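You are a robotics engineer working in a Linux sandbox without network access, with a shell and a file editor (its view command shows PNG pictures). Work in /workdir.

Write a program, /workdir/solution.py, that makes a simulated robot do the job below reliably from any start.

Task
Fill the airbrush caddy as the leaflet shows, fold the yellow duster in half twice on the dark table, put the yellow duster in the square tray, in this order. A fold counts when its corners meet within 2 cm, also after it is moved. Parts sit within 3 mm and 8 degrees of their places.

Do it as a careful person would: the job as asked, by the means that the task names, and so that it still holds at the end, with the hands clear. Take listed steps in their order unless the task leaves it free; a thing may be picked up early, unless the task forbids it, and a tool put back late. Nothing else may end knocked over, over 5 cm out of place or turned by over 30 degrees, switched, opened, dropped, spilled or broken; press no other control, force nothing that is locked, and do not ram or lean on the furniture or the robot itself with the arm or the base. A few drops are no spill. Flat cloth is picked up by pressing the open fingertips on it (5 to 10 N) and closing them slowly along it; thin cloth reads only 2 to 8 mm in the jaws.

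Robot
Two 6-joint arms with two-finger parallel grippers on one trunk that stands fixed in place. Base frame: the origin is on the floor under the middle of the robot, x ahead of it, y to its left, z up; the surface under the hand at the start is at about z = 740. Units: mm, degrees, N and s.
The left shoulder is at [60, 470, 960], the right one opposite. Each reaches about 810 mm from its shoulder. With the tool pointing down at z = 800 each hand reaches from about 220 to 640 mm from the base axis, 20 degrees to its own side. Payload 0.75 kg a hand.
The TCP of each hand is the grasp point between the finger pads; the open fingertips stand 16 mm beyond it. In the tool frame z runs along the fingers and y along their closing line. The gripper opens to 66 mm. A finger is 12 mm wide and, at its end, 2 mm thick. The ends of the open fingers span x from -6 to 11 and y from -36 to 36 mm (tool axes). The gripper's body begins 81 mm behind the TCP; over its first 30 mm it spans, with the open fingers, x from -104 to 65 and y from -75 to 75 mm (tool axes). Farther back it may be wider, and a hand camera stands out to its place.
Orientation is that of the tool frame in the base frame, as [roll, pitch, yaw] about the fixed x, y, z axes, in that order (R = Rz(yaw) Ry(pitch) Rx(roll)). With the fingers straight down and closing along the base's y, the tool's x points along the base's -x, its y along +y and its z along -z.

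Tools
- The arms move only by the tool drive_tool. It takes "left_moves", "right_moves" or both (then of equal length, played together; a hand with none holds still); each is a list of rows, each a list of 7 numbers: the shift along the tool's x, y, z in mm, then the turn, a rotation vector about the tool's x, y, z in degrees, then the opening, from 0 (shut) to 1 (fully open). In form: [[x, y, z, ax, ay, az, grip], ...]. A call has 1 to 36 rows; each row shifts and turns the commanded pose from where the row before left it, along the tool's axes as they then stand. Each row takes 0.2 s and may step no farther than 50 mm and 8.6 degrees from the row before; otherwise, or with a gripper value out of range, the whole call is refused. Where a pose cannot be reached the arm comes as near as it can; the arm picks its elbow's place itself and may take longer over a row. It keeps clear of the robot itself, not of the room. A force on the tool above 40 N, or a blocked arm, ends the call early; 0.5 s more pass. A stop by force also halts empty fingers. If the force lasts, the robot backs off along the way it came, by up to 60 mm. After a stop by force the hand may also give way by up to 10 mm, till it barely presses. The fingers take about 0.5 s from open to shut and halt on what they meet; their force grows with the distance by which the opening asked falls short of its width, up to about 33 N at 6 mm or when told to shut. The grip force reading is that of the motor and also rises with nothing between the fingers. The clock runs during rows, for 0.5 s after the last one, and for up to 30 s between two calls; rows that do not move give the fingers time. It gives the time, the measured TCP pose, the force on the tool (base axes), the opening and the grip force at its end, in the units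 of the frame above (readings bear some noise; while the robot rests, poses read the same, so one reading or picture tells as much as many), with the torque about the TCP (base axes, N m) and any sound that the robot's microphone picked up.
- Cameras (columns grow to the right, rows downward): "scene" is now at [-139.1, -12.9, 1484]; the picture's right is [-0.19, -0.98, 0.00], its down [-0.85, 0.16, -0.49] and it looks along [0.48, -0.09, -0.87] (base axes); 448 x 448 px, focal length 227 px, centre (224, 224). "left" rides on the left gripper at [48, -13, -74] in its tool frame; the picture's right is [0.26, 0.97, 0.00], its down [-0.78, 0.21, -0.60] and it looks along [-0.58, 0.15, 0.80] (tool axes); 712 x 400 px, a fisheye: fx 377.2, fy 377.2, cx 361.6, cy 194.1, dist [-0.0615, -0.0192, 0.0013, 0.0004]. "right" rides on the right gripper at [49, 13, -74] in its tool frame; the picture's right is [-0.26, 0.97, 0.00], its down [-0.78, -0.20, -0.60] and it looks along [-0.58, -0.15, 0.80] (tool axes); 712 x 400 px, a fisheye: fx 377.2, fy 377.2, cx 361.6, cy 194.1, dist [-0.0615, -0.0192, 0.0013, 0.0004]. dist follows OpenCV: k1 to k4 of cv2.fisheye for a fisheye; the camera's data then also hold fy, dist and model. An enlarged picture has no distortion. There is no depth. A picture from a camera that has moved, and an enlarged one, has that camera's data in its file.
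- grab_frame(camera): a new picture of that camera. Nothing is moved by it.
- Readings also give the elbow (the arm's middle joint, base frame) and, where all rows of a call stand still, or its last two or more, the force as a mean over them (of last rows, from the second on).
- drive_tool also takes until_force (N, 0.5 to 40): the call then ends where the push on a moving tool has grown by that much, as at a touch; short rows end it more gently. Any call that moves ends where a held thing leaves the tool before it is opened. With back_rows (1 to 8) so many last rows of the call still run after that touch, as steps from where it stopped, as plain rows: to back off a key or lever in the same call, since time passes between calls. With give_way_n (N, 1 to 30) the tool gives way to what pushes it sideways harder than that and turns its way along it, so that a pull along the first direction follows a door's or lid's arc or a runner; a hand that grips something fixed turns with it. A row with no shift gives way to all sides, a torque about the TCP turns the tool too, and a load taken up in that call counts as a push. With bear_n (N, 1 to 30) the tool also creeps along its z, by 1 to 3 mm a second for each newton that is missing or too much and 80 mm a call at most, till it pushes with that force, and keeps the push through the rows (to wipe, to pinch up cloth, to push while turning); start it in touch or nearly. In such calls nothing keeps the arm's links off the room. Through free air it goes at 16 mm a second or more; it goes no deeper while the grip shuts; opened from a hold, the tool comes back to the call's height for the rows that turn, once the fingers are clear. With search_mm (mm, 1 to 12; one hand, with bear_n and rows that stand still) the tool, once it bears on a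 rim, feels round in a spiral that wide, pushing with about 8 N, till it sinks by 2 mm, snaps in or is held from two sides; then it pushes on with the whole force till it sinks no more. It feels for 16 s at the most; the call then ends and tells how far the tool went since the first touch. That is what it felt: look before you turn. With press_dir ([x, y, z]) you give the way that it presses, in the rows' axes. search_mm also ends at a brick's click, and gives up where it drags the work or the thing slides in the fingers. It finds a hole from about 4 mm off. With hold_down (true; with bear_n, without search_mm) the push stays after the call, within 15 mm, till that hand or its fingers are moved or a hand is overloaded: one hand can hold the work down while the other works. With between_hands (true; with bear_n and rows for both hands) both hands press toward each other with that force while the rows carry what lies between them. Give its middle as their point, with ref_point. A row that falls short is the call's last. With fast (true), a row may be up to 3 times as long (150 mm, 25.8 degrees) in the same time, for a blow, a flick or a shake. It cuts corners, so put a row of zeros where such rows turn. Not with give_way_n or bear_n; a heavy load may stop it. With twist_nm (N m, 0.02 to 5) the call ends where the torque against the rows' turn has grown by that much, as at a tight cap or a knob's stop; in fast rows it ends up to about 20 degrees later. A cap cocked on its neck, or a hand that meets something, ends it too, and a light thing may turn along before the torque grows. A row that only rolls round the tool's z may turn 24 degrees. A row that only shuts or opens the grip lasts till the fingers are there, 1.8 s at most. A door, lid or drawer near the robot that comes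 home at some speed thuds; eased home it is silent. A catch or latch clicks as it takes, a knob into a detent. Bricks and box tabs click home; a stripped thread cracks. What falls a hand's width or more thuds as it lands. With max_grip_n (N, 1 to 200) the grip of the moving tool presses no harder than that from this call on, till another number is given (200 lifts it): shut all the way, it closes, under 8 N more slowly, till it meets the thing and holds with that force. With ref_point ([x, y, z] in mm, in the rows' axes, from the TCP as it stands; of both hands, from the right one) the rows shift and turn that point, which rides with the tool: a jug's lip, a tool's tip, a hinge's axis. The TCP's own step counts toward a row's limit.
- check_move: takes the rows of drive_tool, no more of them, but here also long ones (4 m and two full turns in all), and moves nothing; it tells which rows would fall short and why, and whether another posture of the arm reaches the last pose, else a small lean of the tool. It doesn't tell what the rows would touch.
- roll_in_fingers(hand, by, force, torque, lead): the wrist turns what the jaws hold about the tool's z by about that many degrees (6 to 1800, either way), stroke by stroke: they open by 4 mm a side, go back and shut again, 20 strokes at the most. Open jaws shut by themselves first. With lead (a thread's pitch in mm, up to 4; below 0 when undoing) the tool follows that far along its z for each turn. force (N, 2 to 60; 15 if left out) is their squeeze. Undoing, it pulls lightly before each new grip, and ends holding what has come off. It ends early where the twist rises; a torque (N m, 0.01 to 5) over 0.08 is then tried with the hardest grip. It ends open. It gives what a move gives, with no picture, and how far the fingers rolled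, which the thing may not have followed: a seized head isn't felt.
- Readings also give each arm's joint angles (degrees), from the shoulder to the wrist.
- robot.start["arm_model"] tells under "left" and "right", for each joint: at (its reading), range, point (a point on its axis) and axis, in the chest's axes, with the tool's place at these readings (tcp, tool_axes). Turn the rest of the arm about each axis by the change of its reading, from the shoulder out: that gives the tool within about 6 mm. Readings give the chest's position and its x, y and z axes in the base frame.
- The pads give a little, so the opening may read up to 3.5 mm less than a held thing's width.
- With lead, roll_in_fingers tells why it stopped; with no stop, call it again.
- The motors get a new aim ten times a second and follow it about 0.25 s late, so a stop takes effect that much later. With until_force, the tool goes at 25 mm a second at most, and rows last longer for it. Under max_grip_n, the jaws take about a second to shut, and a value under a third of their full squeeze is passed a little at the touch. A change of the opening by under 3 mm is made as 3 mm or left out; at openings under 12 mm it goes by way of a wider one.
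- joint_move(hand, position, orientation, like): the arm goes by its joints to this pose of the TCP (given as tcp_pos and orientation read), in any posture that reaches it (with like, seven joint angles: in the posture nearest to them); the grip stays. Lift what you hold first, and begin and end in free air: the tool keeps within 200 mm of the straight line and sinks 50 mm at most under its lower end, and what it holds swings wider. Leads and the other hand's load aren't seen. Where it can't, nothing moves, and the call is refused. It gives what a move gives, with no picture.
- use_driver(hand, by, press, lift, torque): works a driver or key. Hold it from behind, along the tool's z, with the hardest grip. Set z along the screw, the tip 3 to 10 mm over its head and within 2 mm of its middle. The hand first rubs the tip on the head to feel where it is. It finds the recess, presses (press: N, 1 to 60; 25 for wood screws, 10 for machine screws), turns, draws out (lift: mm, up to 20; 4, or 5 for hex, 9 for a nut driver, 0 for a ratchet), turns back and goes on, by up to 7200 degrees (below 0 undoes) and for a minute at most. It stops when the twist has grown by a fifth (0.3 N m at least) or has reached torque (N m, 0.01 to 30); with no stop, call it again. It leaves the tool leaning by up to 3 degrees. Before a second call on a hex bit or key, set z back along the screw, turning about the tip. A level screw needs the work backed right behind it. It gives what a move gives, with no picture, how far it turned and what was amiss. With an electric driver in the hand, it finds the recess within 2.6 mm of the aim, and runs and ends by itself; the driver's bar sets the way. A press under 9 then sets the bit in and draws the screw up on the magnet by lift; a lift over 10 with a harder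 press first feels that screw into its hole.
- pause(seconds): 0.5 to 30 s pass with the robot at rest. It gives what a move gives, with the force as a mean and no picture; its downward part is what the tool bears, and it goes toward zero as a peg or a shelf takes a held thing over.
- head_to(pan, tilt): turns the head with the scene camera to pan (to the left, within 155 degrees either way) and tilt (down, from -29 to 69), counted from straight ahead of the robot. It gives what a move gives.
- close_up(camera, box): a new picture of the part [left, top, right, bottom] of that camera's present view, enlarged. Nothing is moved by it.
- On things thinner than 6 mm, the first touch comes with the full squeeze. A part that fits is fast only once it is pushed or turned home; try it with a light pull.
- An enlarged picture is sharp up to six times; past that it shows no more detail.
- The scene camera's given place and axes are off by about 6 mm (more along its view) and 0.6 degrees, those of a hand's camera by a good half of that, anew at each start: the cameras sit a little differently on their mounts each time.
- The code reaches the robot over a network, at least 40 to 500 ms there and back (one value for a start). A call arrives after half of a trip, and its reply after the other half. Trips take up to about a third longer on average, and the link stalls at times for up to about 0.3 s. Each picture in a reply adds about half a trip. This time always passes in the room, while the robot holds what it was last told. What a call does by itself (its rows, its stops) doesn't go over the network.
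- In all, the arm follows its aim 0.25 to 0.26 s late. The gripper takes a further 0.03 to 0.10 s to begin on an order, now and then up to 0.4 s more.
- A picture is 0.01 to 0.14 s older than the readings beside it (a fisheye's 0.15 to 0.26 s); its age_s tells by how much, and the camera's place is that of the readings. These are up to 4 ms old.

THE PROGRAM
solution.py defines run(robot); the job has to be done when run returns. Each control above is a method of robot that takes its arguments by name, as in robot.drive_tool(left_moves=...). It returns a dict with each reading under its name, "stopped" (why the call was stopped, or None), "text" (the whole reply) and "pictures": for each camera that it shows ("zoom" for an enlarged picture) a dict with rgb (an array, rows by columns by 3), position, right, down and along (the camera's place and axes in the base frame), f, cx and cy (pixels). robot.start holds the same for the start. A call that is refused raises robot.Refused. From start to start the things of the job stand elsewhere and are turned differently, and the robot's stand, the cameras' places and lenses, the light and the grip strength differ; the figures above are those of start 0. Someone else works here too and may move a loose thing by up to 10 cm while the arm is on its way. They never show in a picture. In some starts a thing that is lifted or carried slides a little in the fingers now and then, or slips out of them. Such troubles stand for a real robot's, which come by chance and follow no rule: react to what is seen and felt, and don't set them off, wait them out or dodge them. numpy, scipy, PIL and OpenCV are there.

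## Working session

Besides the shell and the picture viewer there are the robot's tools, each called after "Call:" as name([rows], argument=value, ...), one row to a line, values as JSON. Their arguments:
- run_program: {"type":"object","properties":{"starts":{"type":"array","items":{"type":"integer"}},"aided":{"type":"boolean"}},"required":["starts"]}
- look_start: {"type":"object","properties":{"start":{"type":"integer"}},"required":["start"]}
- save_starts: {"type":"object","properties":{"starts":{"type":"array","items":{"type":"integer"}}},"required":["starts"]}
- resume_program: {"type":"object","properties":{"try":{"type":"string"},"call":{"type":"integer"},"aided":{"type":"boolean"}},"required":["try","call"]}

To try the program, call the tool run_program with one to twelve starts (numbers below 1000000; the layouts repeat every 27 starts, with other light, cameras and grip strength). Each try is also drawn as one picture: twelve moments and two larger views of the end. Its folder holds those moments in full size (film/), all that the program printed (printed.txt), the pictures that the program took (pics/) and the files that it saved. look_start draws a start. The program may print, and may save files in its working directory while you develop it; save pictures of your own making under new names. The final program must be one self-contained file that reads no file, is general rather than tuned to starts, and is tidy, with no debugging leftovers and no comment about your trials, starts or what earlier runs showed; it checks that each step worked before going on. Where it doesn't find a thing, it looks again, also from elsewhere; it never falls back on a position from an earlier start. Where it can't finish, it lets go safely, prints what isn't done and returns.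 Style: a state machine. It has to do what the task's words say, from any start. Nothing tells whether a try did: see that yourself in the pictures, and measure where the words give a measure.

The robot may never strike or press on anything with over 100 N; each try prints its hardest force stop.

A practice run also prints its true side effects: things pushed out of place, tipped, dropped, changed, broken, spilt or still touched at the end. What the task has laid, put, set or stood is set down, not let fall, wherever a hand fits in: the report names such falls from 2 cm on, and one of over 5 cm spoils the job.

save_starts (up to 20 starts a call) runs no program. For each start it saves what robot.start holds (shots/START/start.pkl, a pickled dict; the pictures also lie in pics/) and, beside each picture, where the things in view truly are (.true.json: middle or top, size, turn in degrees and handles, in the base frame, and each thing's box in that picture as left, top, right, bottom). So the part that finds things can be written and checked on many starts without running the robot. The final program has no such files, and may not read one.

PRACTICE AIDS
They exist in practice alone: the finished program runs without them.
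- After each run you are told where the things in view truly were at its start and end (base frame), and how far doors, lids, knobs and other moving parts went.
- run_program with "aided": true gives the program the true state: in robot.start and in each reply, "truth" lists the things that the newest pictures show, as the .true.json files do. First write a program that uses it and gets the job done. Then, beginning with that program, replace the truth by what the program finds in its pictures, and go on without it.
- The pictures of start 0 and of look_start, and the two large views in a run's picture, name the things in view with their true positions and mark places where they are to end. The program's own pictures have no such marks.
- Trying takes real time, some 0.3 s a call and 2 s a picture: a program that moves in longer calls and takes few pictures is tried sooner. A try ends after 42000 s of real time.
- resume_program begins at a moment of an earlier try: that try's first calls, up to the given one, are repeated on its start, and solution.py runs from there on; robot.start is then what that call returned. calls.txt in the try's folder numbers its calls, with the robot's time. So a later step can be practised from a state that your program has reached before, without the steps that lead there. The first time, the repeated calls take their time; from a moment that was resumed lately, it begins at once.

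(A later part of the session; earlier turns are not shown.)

```bash
cd /workdir; ls; ls dev dev/drv src; wc -l src/*.py; cat src/70_cloth.py
```

```text
dev
pics
runs
shots
solution.py
src
start0
dev:
70_cloth_019.py
70_cloth_020.py
70_cloth_021.py
a.png
an1.py
an10.py
an11.py
an12.py
an13.py
an14.py
an2.py
an3.py
an4.py
an5.py
an6.py
an7.py
an8.py
an9.py
b.png
ba.pkl
ba.py
base.py
build.py
cache
colours.pkl
cs.py
d1.txt
data.py
drv
dry6.py
dry7.py
dry8.py
dry_cloth.py
e1.py
e2.py
e28.py
e3.py
e30.py
e31.py
e4.py
ed.py
fake.py
fing.py
fing2.py
fing3.py
flip.pkl
flip1.py
flip2.py
flip3.py
fr1.py
fr2.py
fr3.py
fr4.py
g1.py
g2.py
g3.py
hooks.py
jl.py
jl2.py
jl3.py
k1.py
k2.py
kin.py
lib.py
m0.png
m1.png
m2.png
mont.py
mos.py
nt.sh
old_cloth_c6.py
old_cloth_corner_over.py
old_cloth_drape.py
onduster.py
ov.py
pl1.py
pl2.py
prof.py
prof2.py
prof3.py
pt.py
replay.py
rp1.py
rp2.py
src_026
src_028
src_029
src_030
src_before_026
sub.py
sum.py
t1.py
t2.py
t3.py
t4.py
t5.py
t6.py
var.sh

dev/drv:
aided1.py
c1.py
c10.py
c11.py
c2.py
c3.py
c4.py
c5.py
c6.py
c7.py
c8.py
c9.py
none.py
p1.py
steps.py
util.py
v.py
x1.py

src:
10_geometry.py
20_shapes.py
30_vision.py
35_scene.py
40_arm.py
50_plan.py
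60_parts.py
70_cloth.py
80_job.py
   117 src/10_geometry.py
   300 src/20_shapes.py
   340 src/30_vision.py
   370 src/35_scene.py
   386 src/40_arm.py
   322 src/50_plan.py
   294 src/60_parts.py
   370 src/70_cloth.py
   245 src/80_job.py
  2744 total


# ------------------------------------------------------ handling the duster

TIP = np.array([3.5, 0, Fingers.TIP])       # the middle of the fingertips
P = dict(cameras=(1, -1), force=3, gap=(0, 5, 5, 0, 5), shift=0.5, tries=8, tab=(0, 26, 28, 0, 35), hang=(0, 238, 243, 0, 0), rise=((0, 0), (1.2, 0), (3.5, 6), (0, 0), (6, 0)), most=14, opening=(0, 35, 44, 0, 44), inset=40, lead=(0, 16, 20, 0, 0), beyond=(0, 0, 0, 0, 0), stretch=4, drop=(0, 20, 16, 0, 0), rows=3, room=36, tow=42, lean=-8, wish=24, push=0, flip=1, drag=55, stow=1)  # dev
def judged(under): return under  # dev
def probe(*a): pass  # dev
def vary(*a): pass  # dev
record, seen, _job, _stage = probe, probe, [0], ['']  # dev


def tips_at(rotation, point):
    """Tool poses that have the fingertips at a point, for a rotation or a stack of them."""
    T = np.tile(np.eye(4), rotation.shape[:-2] + (1, 1))
    T[..., :3, :3], T[..., :3, 3] = rotation, point - rotation @ TIP
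    return T


def tips(arm):
    return carry(arm.T, TIP)


def at_height(points, height):
    """Points moved to a height over the table."""
    return points * (1, 1, 0) + Z * (TABLE_Z + height)


class Pinch:
    """One or two hands that hold an edge of the duster. Their fingers close along `ahead`, the way that the
    edge faces; `sides` tells for each hand whether it is to the left (1) or to the right (-1) of that, and
    `cameras` whether the cameras are on the outer (1) or the inner side (-1) of the hands.
    Points are rows, one for each hand."""
    LEANS = np.arange(-48, 49, 4.0)

    def __init__(self, world, sides, ahead, leans, layers, inset=0, cameras=(1,)):
        self.world, self.arms, self.sides, self.ahead = world, list(sides), np.array(list(sides.values())), ahead
        self.attitudes, self.leans, self.layers, self.inset, self.cameras = None, np.array(leans, float), layers, inset, cameras
        self.opening, self.rise, self.gap = P['opening'][layers], P['rise'][layers], P['gap'][layers]
        self.wish, self.flipped = 0, False
        self.force, self.share, self.most, self.pauses = P['force'], 1, P['most'], ()
        self.tab = P['tab'][layers]      # how far the edge falls ahead of the fingers when they open
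        self.onward = Z * 35        # how much farther the hands have to be able to go from a stance

    @property
    def tilt(self):
        return np.arctan2(self.rise[0], self.opening) / RAD

    @property
    def across(self):
        return np.cross(Z, self.ahead)

    @property
    def outward(self):
        return np.outer(self.sides, self.across)

    @property
    def poses(self):
        return np.array([arm.T for arm in self.arms])

    @property
    def points(self):
        return np.array([tips(arm) for arm in self.arms])

    def reverse(self):
        """Call the opposite direction ahead."""
        self.ahead, self.attitudes, self.sides, self.leans, self.flipped = -self.ahead, -self.attitudes, -self.sides, -self.leans, True

    def stance(self, points, tilt, play):
        """Tool poses with the fingertips at the points: in reach, clear of each other and near to the last ones.
        They may lean sideways, and differ by about `play` from the wished tilt, which puts the wrist ahead."""
        attitudes = np.array(list(itertools.product(self.LEANS, self.LEANS if play else [tilt])))
        rotations = turn(Z * bearing(self.ahead)) @ hinge(Y, attitudes[:, 1]) @ hinge(X, attitudes[:, 0])
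        ranked = []
        for index, (arm, point) in enumerate(zip(self.arms, points)):
            poses = tips_at(rotations @ pointing(-90 * self.sides[index] * self.cameras[index]), point)
            cost = (((attitudes - (self.leans[index], tilt)) / (6 * len(self.arms), play or 1)) ** 2).sum(1)
            cost += posture_cost(arm, poses) + posture_cost(arm, shifted(poses, self.onward))
            if self.attitudes is not None:
                cost += (((attitudes - self.attitudes[index]) / 20) ** 2).sum(1)
            order, cloud = np.argsort(cost)[:min(150, np.isfinite(cost).sum())], hand_cloud(arm, max(arm.opening, 10))
            if len(order):
                gap = self.world.clearance(shifted(poses[order], Z * 6), cloud, off_walls=8)
                cost[order] += np.maximum(8 - gap, 0) ** 2 / 8
                order = order[gap > 2.5]
            ranked.append([(cost[k], attitudes[k], poses[k], carry(poses[k], cloud)) for k in order])
        for choice in sorted(itertools.product(*ranked), key=lambda choice: sum(option[0] for option in choice))[:3000]:
            _, attitudes, poses, clouds = zip(*choice)
            if len(clouds) == 1 or cKDTree(clouds[0]).query(clouds[1], distance_upper_bound=22)[0].min() > 22:
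                self.attitudes = np.array(attitudes)
                return np.array(poses)
        raise Trouble('the hands do not reach the duster')

    def through(self, stances, pace=0.4, opening=None, free=True):
        """Take the hands through stances, without a halt between them."""
        tip = pose(position=TIP)
        ways = np.array([self.poses, *stances]).swapaxes(0, 1) @ tip
        twists = np.array([list(map(twist_between, way, way[1:])) for way in ways])
        marks = np.r_[0, np.cumsum(np.maximum(norm(twists[..., :3]) / 45, norm(twists[..., 3:]) / 8).max(0) + 0.01)]
        shares = np.interp(eased(int(2 + 1.5 * marks[-1] / pace)) * marks[-1], marks, np.arange(len(marks)))
        legs = np.minimum(shares.astype(int), len(stances) - 1)
        drive({arm: arm.route(np.array([twisted(way[leg], twist[leg] * (share - leg)) for leg, share in zip(legs, shares)]) @ inverse(tip))
               for arm, way, twist in zip(self.arms, ways, twists)}, opening, free)
        note('through', self.attitudes.ravel(), *[np.r_[tips(arm) - way[-1, :3, 3], arm.opening] for arm, way in zip(self.arms, ways)])  # dev

    def way_to(self, start, end, turned=0, play=20):
        """Stances from one set of points to another, whose line and the fingers turn by an angle on the way."""
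        count = int(max(norm(end - start).max() / 45, abs(turned) / 12)) + 1
        stances, spokes = [], start - start.mean(0)
        rest = end - start.mean(0) - spokes @ turn(Z * turned).T
        for share in np.arange(1, count + 1) / count:
            self.ahead = turn(Z * turned / count) @ self.ahead
            stances.append(self.stance(start.mean(0) + spokes @ turn(Z * turned * share).T + rest * share, self.wish, play))
        return stances

    def go(self, *waypoints, turned=0, play=20, pace=0.4):
        """Take the fingertips through sets of points; on the last leg they turn by an angle."""
        stops = [self.points, *waypoints]
        self.through([stance for start, end in zip(stops, waypoints)
                      for stance in self.way_to(start, end, turned * (end is waypoints[-1]), play)], pace)
        self.check_hold()

    def settle(self, points, within=2):
        settle(dict(zip(self.arms, points)), TIP, within, 2, 1)

    def check_hold(self):
        if min(arm.opening for arm in self.arms) < 0.4:
            raise Trouble('the duster is not in the fingers')

    def standing(self, T, point, opening, finger=1):
        """A tool pose, shifted so that the fingertip ahead (1) or behind (-1) stands with its inner edge at a point."""
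        side = finger * np.sign(T[:3, 1] @ self.ahead)
        T = tips_at(T[:3, :3], point - T[:3, 1] * side * opening / 2)
        sole = carry(T, [(x, side * (opening / 2 + y), Fingers.TIP) for x in (-2, 9) for y in (0, 2)])
        return shifted(T, Z * (point[2] - sole[:, 2].min()))

    def footing(self, edges):
        """Tool poses with the open fingers astride points of the edge, the one ahead just outside of it."""
        middles = at_height(edges + self.ahead * (self.gap - self.opening / 2), 2 + self.opening / 2 * np.sin(self.tilt * RAD))
        return np.array([self.standing(T, at_height(edge + self.ahead * self.gap, 0), self.opening)
                         for T, edge in zip(self.stance(middles, self.tilt, 0), edges)])

    def edge_in(self, view, edge, outward, within):
        """Where a view shows the edge, on the line along `ahead` through a point that is near to it."""
        offsets = cloth_rim(view, edge, within + 10) - edge
        beyond = (offsets @ self.ahead)[abs(offsets @ outward) < 9].max(initial=-99)
        if abs(beyond) > within:
            raise Trouble("the duster's edge is not where it was seen")
        return edge + self.ahead * beyond

    def edge_seen(self, arm, edge, outward):
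        """Where exactly to take the edge, as the hand camera sees it."""
        edge = at_height(edge, self.layers)
        view = arm.look(frame_at(edge + outward * self.inset / 2, 35 + self.inset / 2))
        before = edge  # dev
        with suppress(Trouble):
            if self.inset:
                corner = cloth_corner(view, edge + outward * self.inset, self.ahead + outward, 22)
                edge = edge + outward * ((corner - edge) @ outward - self.inset)
        edge = self.edge_in(view, edge, outward, 30)
        mark(view, 'edge', [before, edge, edge + outward * self.inset]); note('edge', arm.name, edge - before)  # dev
        return edge

    def take(self, points):
        """Pinch the edge at points, or just inside of them where they are corners, and lift it a little."""
        edges = points - self.outward * self.inset
        footing = self.footing(edges)
        for arm, T in zip(self.arms, shifted(footing, -footing[:, :3, 2] * 40)):
            travel(self.world, arm, T, arm.WIDEST)
        edges = np.array([self.edge_seen(*each) for each in zip(self.arms, edges, self.outward)])
        over = shifted(self.footing(edges), Z * (8 + self.layers))
        self.through([shifted(over, Z)], 0.3, self.opening)
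        for arm, T in zip(self.arms, over):
            arm.settle(T, TIP, tries=0)
        self.settle((over @ np.r_[TIP, 1])[:, :3], 1.2)
        self.leans, self.span = self.attitudes[:, 0], norm(edges[0] - edges[-1])
        record(_job[0], f'{_stage[0]} before', dict(edges=edges, set=dict(force=self.force, share=self.share, rise=self.rise, opening=self.opening, most=self.most, lean=self.leans[0], inset=self.inset)))  # dev
        self.scoop(at_height(edges + self.ahead * self.gap, 2 * (self.gap < 0)))
        self.through([shifted(self.poses, Z * 20)], 0.15, 0, False)
        self.onward = Z * 5
        self.check_hold()
        return edges

    def left_behind(self, arm, outward):
        """The share of yellow on the table under a raised corner."""
        patch = at_height(tips(arm) + [self.ahead * ahead + outward * out for ahead in range(16, 25, 2) for out in range(-6, 1, 2)], 2)
        view = arm.look(frame_at(patch.mean(0), 45))
        mark(view, 'under', patch[[0, 3, -4, -1]])  # dev
        return Colours(sample(view.sharp, view.project(patch)) / View.EDGE_WEIGHTS - view.balance).yellowness.mean()

    def pressing(self, arm, poses):
        return arm.route(np.array(poses)) + arm.spring(-Z * self.force, poses[-1])

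    def scoop(self, starts):
        """Press the fingertips down and close them slowly; the one ahead goes the whole way and raises the edge."""
        widths = np.r_[np.linspace(self.opening, 0, int(self.opening / 3.3) + 1), 0, 0]
        tilts = np.clip(np.arctan2(np.interp(widths, (12, self.opening), self.rise[::-1]), np.maximum(widths, 1)) / RAD, self.tilt, max(self.most, self.tilt)) - self.tilt
        poses = {}
        for arm, start in zip(self.arms, starts):
            # The hand tilts as it shuts, so that both fingertips stay down, as far as the wrist does not come straight.
            for most in np.linspace(tilts[-1], 0, 6):
                poses[arm] = [self.standing(pose(turn(self.across * min(tilt, most))) @ arm.T, start - self.ahead * self.share * (self.opening - max(width, 3)), width)
                              for width, tilt in zip(widths, tilts)]
                if arm.calibration.joints(np.array(poses[arm]))[:, 4].min() > 15:
                    break
            note('tilts', self.tilt, most, arm.calibration.joints(np.array(poses[arm]))[[0, -1]].round().ravel())  # dev
        row = 0
        for _ in range(3):
            drive({arm: np.vstack([arm.route(straight(arm.T, poses[arm][row], count=3)), self.pressing(arm, poses[arm][row:row + 1])])
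                   for arm in self.arms}, free=False, max_grip_n=200)
            note('press', *[np.r_[tips(arm) - carry(poses[arm][row], TIP), arm.read('wrist_force')] for arm in self.arms])  # dev
            for pause in self.pauses if row == 0 else ():  # dev
                end = np.argmax(widths < pause)  # dev
                drive({arm: self.pressing(arm, poses[arm][row + 1:end + 1]) for arm in self.arms}, widths[row + 1:end + 1], False, True); row = end  # dev
                note('paused', *[np.r_[tips(arm) - carry(poses[arm][row], TIP), arm.read('wrist_force'), arm.opening, arm.read('grasp_force')] for arm in self.arms])  # dev
                probe(f'paused {pause}', self.arms, None, 30)  # dev
            if not drive({arm: self.pressing(arm, poses[arm][row + 1:]) for arm in self.arms}, widths[row + 1:], False, True):
                break
            row = min(np.argmax(widths < min(arm.opening for arm in self.arms) + 1), len(widths) - 2)
        note('closed', *[np.r_[tips(arm) - carry(poses[arm][-1], TIP), arm.read('wrist_force'), arm.opening, arm.read('grasp_force')] for arm in self.arms])  # dev

    def over(self, corners, short, height):
        """Where the fingertips are when the held corners are a little short of others, with the edge just taut."""
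        points = at_height(corners - self.outward * self.inset - self.ahead * (self.tab + short) + X * P['shift'] * (self.layers == 1), height)
        return points.mean(0) + unit(points - points.mean(0)) * (self.span + P['stretch']) / 2

    def corners_seen(self, corners, within, view=None):
        """The corners that lie ahead, as far as a view or the hand cameras show them near to where they were thought to be.
        A camera on the outer side of its hand sees the edge only."""
        corners = at_height(corners, 2 * self.layers - 1)
        for index, (arm, outward, camera) in enumerate(zip(self.arms, self.outward, self.cameras)):
            inward = -outward * self.inset * (view is None and camera > 0)
            seen = view or arm.look(frame_at(corners[index] + inward, max(within, 35)))
            before = corners[index].copy()  # dev
            with suppress(Trouble):
                if inward.any():
                    corners[index] = self.edge_in(seen, corners[index] + inward, outward, within) - inward
                else:
                    corners[index] = cloth_corner(seen, corners[index], self.ahead + outward, within + 3)
            mark(seen, 'corner', [before + inward, corners[index] + inward]); note('corner', arm.name, corners[index], corners[index] - before)  # dev
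        return corners

    def lay_on(self, corners, radius, view=None):
        """Bring the held corners down on the ones that lie ahead, let go and smooth them.
        The layers do not slide on each other: where the corners end is decided as the fold closes."""
        thickness, lead = 4 * self.layers, P['lead'][self.layers]
        corners = self.corners_seen(corners, 50, view)
        self.wish = P['wish'] * self.flipped
        self.go(self.over(corners, radius - self.tab, radius - self.tab + 2), self.over(corners, 90 - lead, thickness + 85), play=12, pace=0.3)
        corners = self.corners_seen(corners, 14)
        if self.layers == 1:
            self.ahead = unit(np.cross(self.sides @ corners, Z))
        self.onward = self.ahead * (24 + P['push'] * self.flipped) + Z * 10
        for height in (66, 40):
            goals = self.over(corners, height - lead, thickness + height)
            self.go(goals, play=8, pace=0.12)
            if height > 50:
                self.settle(goals)
            probe(f'at {height}', self.arms[:1], dict(corners=corners, goals=goals))  # dev
        probe('seen at 40')  # dev
        goals = self.over(corners, 0.4 * (P['drop'][self.layers] - 9) - P['beyond'][self.layers], thickness + P['drop'][self.layers])
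        self.go(goals + Z * 3 - self.ahead * 2, play=8, pace=0.15)
        self.settle(goals)
        probe('laid', self.arms, dict(corners=corners, goals=goals, attitudes=self.attitudes))  # dev
        self.let_go()
        self.leave()

    def let_go(self):
        """Open the finger ahead, so that the edge falls that way."""
        widths = np.linspace(0, 44, P['rows'] + 1)[1:]
        along = Z * abs(self.poses[:, 2:3, 1]) + self.ahead * (1 if self.flipped else 0.6)
        ways = [np.array([shifted(T, way * (width - 4) / 2) for width in widths]) for T, way in zip(self.poses, along)]
        drive({arm: arm.route(way) for arm, way in zip(self.arms, ways)}, widths, False)
        self.onward = Z * 5
        if self.flipped and P['push']:
            probe('parted', self.arms)  # dev
            self.through([shifted(self.poses, self.ahead * P['push'] * 0.6 - Z * 8), shifted(self.poses, self.ahead * P['push'] - Z * 6)], 0.15, free=False)
        self.through([shifted(self.poses, Z * 18)], 0.2)
        probe('opened', self.arms)  # dev

    def lay_half(self, edge, length, drag):
        """Trail the hanging edge for some way to its place, and lay half of the cloth down behind that."""
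        spokes, hang = self.outward * self.span / 2, P['hang'][self.layers]
        way = [(drag - 20, hang), (drag - 60, hang - 22), (-57, hang - 32), (-length / 2 - 8, hang - length / 2 + 6)]
        self.go(*[at_height(edge + self.ahead * ahead + spokes, height) for ahead, height in way], pace=0.3)
        probe('half down', (), dict(edge=edge))  # dev

    def leave(self):
        self.wish = 0
        up = self.points + Z * 30
        aside = up + Z * 30 + [Y * 70 * arm.side for arm in self.arms]
        self.through(self.way_to(self.points, up, play=8) + self.way_to(up, aside, play=8))


def fold_once(world, head, left, right):
    """Take the duster up by its near edge, turn it, lay half of it down and the other half on that."""
    near_right, far_right, far_left, near_left = world.duster.corners
    span = (near_right + near_left - far_right - far_left) / 2
    length, width = norm(span), norm(near_left - near_right)
    x = max(world.table_edge + 12 + width / 2, 422)
    edge = np.array([x, np.clip(-160, world.tray.middle[1] + 105 + P['room'], world.board_edge - 8 - length / 2), 0])
    pinch = Pinch(world, {left: -1, right: 1}, unit(span), (20, 4), 1, P['inset'], P['cameras'])
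    pinch.take(np.array([near_left, near_right]))

    spokes = np.outer((-1, 1), X) * pinch.span / 2
    start, turned = pinch.points, wrap(-90 - bearing(pinch.ahead))
    high = at_height(edge - Y * 15, length)
    pinch.go(at_height(start, 110), high - X * 40 + Y * 60 + spokes @ turn(-Z * turned).T, high + spokes, turned=turned)
    probe('turned')  # dev
    pinch.lay_half(edge, length, 15)
    pinch.lay_on(edge + pinch.outward * width / 2, length / 2, head.glance(frame_at(at_height(edge, 0), 170)))


def fold_again(world, head, left, right):
    """Take the halved duster by the middle of its near end, draw it nearer and turn that end over onto the far one."""
    near_right, far_right, far_left, near_left = world.duster.corners
    span = (near_right + near_left - far_right - far_left) / 2
    length, width = norm(span), norm(near_left - near_right)
    pinch = Pinch(world, {right: 1}, unit(span), (P['lean'],), 2, width / 2, (-1,))
    corner = near_right[None]
    for attempt in range(P['tries']):
        vary(pinch, attempt, corner, width)  # dev
        corner = pinch.take(corner) + pinch.outward * pinch.inset
        taken = pinch.points
        pinch.go(at_height(taken - pinch.ahead * 22, 50), play=8, pace=0.25)
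        under = pinch.left_behind(right, pinch.outward[0])
        note('under', under); record(_job[0], '2 taken', dict(under=under)); under = judged(under)  # dev
        if under < 0.5:
            break
        pinch.go(at_height(taken + pinch.ahead * 6, 18), play=8, pace=0.25)
        corner = pinch.points + pinch.ahead * 26 + pinch.outward * pinch.inset
        pinch.let_go()
    else:
        pinch.leave()
        P['stow'] = 0; _job[0].failures['fold_again'] = 9  # dev
        raise Trouble('only one layer is in the fingers')
    if P['flip']:
        pinch.reverse()
        far = far_right - pinch.ahead * (far_right[0] - max(world.table_edge + 150, 440))
        pinch.go(at_height(pinch.points + pinch.ahead * ((far - pinch.points[0]) @ pinch.ahead - 140), 147), pace=0.3)
        probe('risen')  # dev
        pinch.lay_on(far[None], length / 2)
    else:
        pinch.tab = 21
        edge = np.array([max(world.table_edge + P['drag'] + 8, 335), pinch.points[0, 1], 0])
        pinch.go(at_height(pinch.points - pinch.ahead * 40, 130), at_height(edge + pinch.ahead * P['drag'], length + 15)[None], pace=0.35)
        probe('risen')  # dev
        pinch.lay_half(edge, length, P['drag'])
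        pinch.lay_on(edge + pinch.outward * width / 2, length / 2, head.glance(frame_at(at_height(edge, 0), 120)))


def stow(world, left, right):
    """Take the folded duster by a fold and draw it into the tray."""
    tray, (near_right, far_right, far_left, near_left) = world.tray, world.duster.corners
    sign = 1 if P['flip'] else -1
    span = (near_right + near_left - far_right - far_left) / 2 * sign
    pinch = Pinch(world, {right: -1}, unit(span), (0,), 4)
    pinch.take(world.duster.edge_near((near_right + near_left + far_right + far_left) / 4, pinch.ahead)[None])
    turned = (bearing(tray.T[:3, 0]) - bearing(span) + 45) % 90 - 45 + 90 * sign
    spoke, middle = pinch.ahead * (norm(span) / 2 - pinch.tab + 4), world.duster.middle
    for share in (1, 2, 3):
        pinch.go(at_height(middle + turn(Z * turned * share / 3) @ (spoke + unit(spoke) * (12 + 10 * share)), P['tow'] - 18 + 6 * share)[None], turned=turned / 3, pace=0.25)
    probe('swung')  # dev
    goal = at_height(tray.middle + pinch.ahead * norm(spoke), Tray.FLOOR + 16)[None]
    pinch.go(at_height(goal - pinch.ahead * 40, P['tow']), pace=0.3)
    probe('over tray')  # dev
    pinch.go(goal, play=12, pace=0.25)
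    probe('laid', pinch.arms)  # dev
    pinch.let_go()
    pinch.leave()
```

```bash
cd /workdir; cat dev/drv/c11.py dev/drv/v.py; cat dev/dry8.py; cat /tmp/x.py
```

```text
def mark(view, tag, points):
    im = view.rgb.copy()
    for k, (u, v) in enumerate(view.project(np.array(points))): cv2.circle(im, (int(np.clip(u, -99, 9999)), int(np.clip(v, -99, 9999))), 5, [(0, 255, 255), (255, 0, 255), (255, 0, 0), (255, 0, 0)][k], 2)
    dump(im, f'{_stage[0]} {tag}')
def probe(tag, arms=(), extra=None, size=85):
    job = _job[0]; tag = f'{_stage[0]} {tag}'
    if not arms: dump(job.head.glance(frame_at(at_height(np.mean([tips(a) for a in job.arms if not a.parked] or [job.world.duster.middle], 0), 60), 170)).rgb, tag)
    for arm in arms: dump(arm.look(frame_at(at_height(tips(arm), 5), size)).rgb, tag)
    record(job, tag, extra)
def record(job, tag, extra=None):
    tell(_last[0], tag); d = truth_things(_last[0]).get('yellow duster')
    with open('et.pkl', 'ab') as f: pickle.dump(dict(tag=tag, c=d and np.array(d['own_corners']) + getattr(job, 'offset', 0), top=d and d.get('top_z'), tips=np.array([tips(a) for a in job.arms]), T=[a.T for a in job.arms], jaws=[a.opening for a in job.arms], P=dict(P), extra=extra), f)
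def seen(job, view):
    d = job.world.duster; tag = {0: 'flat', 1: 'half', 2: 'quarter', None: 'rumpled'}[d.folds]
    if norm(d.middle - job.world.tray.middle) < 80: tag = 'stowed'
    t = truth_things(_last[0]).get('yellow duster')
    if d.folds == 0 and t: job.offset = (d.corners.mean(0) - np.mean(t['own_corners'], 0)) * (1, 1, 0)
    pickle.dump(dict(rgb=view.rgb, f=view.f, centre=view.centre, T=view.T, balance=view.balance), open(f"{tag}_{_state['calls']}.pkl", 'wb'))
    note('cloth', tag, d.corners[:, :2].ravel(), d.size, d.area, d.whole, 'tray', job.world.tray.middle); record(job, tag); wall(tag)
    dump(job.head.glance(frame_at(d.middle, 150)).rgb, tag); _stage[0] = str((d.folds or 0) + 1)
def two(key, value, k=2):
    v = list(P[key]); v[k] = value; P[key] = tuple(v)
def on_duster(job):
    d = job.world and job.world.duster
    if not d: return []
    hull = cv2.convexHull(np.float32(d.outline[:, :2]))
    return [n for n, p in job.world.parts.items() if cv2.pointPolygonTest(hull, tuple(map(float, p.middle[:2])), True) > -38]
_t0 = time.time(); _n = [0, 0]
Job.review0 = Job.review
Job.review = lambda self: self.review0() if _n[1] else self.see_duster
def _waiting(self):
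    late = time.time() - _t0 > _n[1] * 60
    return [n for n in self.PARTS if n not in self.placed and self.failures[n] < 4 and (not late or n in on_duster(self) or any(a.held and a.held.name == n for a in self.arms))]
Job.waiting = property(_waiting)
def run(robot):
    wall('start'); n = int(os.getcwd().split('start')[-1]) if 'start' in os.getcwd() else 0
    for k, v in variant(n).items(): two(k, v) if isinstance(P.get(k), tuple) and not isinstance(v, tuple) else P.update({k: v})
    _n[:] = n, limit(n)
    if 3000 <= n < 4000: Job.see_duster = lambda self: self.finish
    if not P['stow']: Job.stow = lambda self: self.finish
    note('P', str(variant(n))); job = _job[0] = Job(robot)
    quiet(lambda: job.run(job.survey)); wall('end')

LIMIT = 0
def variant(n):
    g = n // 27
    return dict(inset=44, pure=g % 2, tries=[9, 24][g % 2], flip=int(g // 2 % 6 != 5), push=[0, 22][g // 2 % 2])
def limit(n): return 58 if 3000 <= n < 4000 else 0
def judged(under):
    t = truth_things(_last[0]).get('yellow duster')
    if P['pure']: return 1
    if not t: return under
    c = np.array(t['own_corners']); c = c[np.argsort(c[:, 0])[:2]]; note('JUDGED', under, c[:, 2])
    return float(c[:, 2].min() < 748)
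def vary(pinch, attempt, corner, width):
    rng = np.random.default_rng(_n[0] * 100 + attempt); pick = lambda *a: a[rng.integers(len(a))]
    pinch.force, pinch.share, pinch.opening = pick(4, 9, 9, 15), pick(1, 0.5, 0), pick(44, 56)
    pinch.rise = pick((2, 2), (3.2, 3.2), (3.5, 6), (4.5, 4.5)); pinch.most = 14
    pinch.leans = np.array([pick(0., -8.)]); pinch.attitudes = None; pinch.onward = Z * 35
    if corner[0, 0] < _job[0].world.table_edge + 14: pinch.share = 1
    pinch.pauses = (pinch.opening - 13, pinch.opening - 26) if P['pure'] and attempt < 3 else ()
    if P['pure']: pinch.inset = (width / 2, width - 35, 35)[attempt % 3]
from fake import *
CENTRES={0:(422,-174),1:(472,-124),2:(472,-74),3:(472,-174),4:(422,-74),5:(522,-24),6:(422,-24),8:(522,26),9:(472,-24),10:(522,-124),18:(422,27),21:(422,-124),26:(522,-124)}
RealCloth=Cloth
def fake_cloth(c,sx,sy,h=-1.3):
    d=object.__new__(RealCloth); k=np.array([(-1,-1,0),(1,-1,0),(1,1,0),(-1,1,0)])*(sx/2,sy/2,0)@turn(Z*h).T+(*c,741); d.corners=k; d.middle=k.mean(0); d.area=sx*sy; d.whole=True; d.size=np.array([sx,sy])
    d.outline=np.vstack([np.linspace(k[i],k[(i+1)%4],200) for i in range(4)]); d.heading=h; return d
for k in('probe','mark','dump','save_job','record','seen','keep'): G[k]=lambda *a,**k:None
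last={}
def cc(view,near,out,reach=0):
    if view is not None and view.hand is not None:
        arm=last['arm']; loc=carry(inverse(view.T),near); off=np.arctan2(norm(loc[:2]),loc[2]); L=arm.lens
        uv=unit(loc[:2])*off*(1+np.polyval([*L['dist'][::-1],0],off**2))*L['f']+(L['cx'],L['cy']); last.setdefault('v',[]).append(int(uv[1]))
    last['c']=near; return near
G['cloth_corner']=cc; G['cloth_rim']=lambda v,e,r=0:e[None]; Head.glance=lambda s,p:type('V',(),dict(hand=None))()
lk=Arm.look
def look(s,p): last['arm']=s; return lk(s,p)
Arm.look=look
lg,tk=Pinch.let_go,Pinch.take
def let(s): last['att']=s.attitudes.ravel().astype(int).tolist(); lg(s); s.arms[0].link.robot.width=0.
def take(s,p): s.arms[0].link.robot.width=4; e=tk(s,p); last['grip']=s.leans.astype(int).tolist()+[a.q[3:].astype(int).tolist() for a in s.arms]; return e
Pinch.let_go,Pinch.take=let,take
def lo(s,t):
    for a in s.arms: park(s.world,a)
Job.look_over=lo
import traceback
def after(s,t,state): out.append(f"FAIL {t} "+' '.join(x.name+str(x.lineno) for x in traceback.extract_tb(t.__traceback__)[2:7])); print(out[-1]); [park(None,a) for a in s.arms]; return s.see_duster
Job.after=after
exec(sys.argv[1]) if len(sys.argv)>1 else 0
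for n,c in CENTRES.items():
    if len(sys.argv)>2 and str(n) not in sys.argv[2].split(','): continue
    open('notes.txt','w'); t0=time.time()
    f=Fake('005_start6'); job=Job(f); job.world=w=World(pose(None,(c[0]+130,c[1]+314,750))); tray=Thing('tray',TRAY,pose(None,(c[0],c[1]-271,740))); G['find_tray']=lambda v:tray
    for name in Job.PARTS: w.parts[name]=Thing(name,shape_of(name),w.place(name))
    job.placed=list(Job.PARTS)
    for a in job.arms: park(None,a); a.calibrated=True
    y=np.clip(-160,c[1]-271+141,c[1]+163-139)+66; x=max(c[0]-25,422); out=[]; y2=np.clip(-60,c[1]-271+220,c[1]+163-105)
    seq=[fake_cloth((c[0]+12,c[1]+27) if n==26 else c,263,260),fake_cloth((x,y),260,133,0),fake_cloth((max(c[0]-167+150,440)-67 if G['P']['flip'] else max(c[0]-167+63,335)+67,y),135,133,0),fake_cloth((c[0],c[1]-271),135,135)]
    def nxt(v):
        if 'grip' in last: out.append(f"{last['grip']}{last.get('att')} v{last.get('v')}")
        last.clear(); return seq.pop(0)
    G['Cloth']=nxt
    G['_job'][0]=job; G['_n'][0]=n; job.run(job.see_duster)
    print(n,c,' | '.join(out).replace(', ',','),round(f.t),round(time.time()-t0),flush=True)
G['P']['pure']=1; G['P']['tries']=12; cnt=[0]
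def J(u):
    cnt[0]+=1; return cnt[0]%9!=0
G['judged']=J
```

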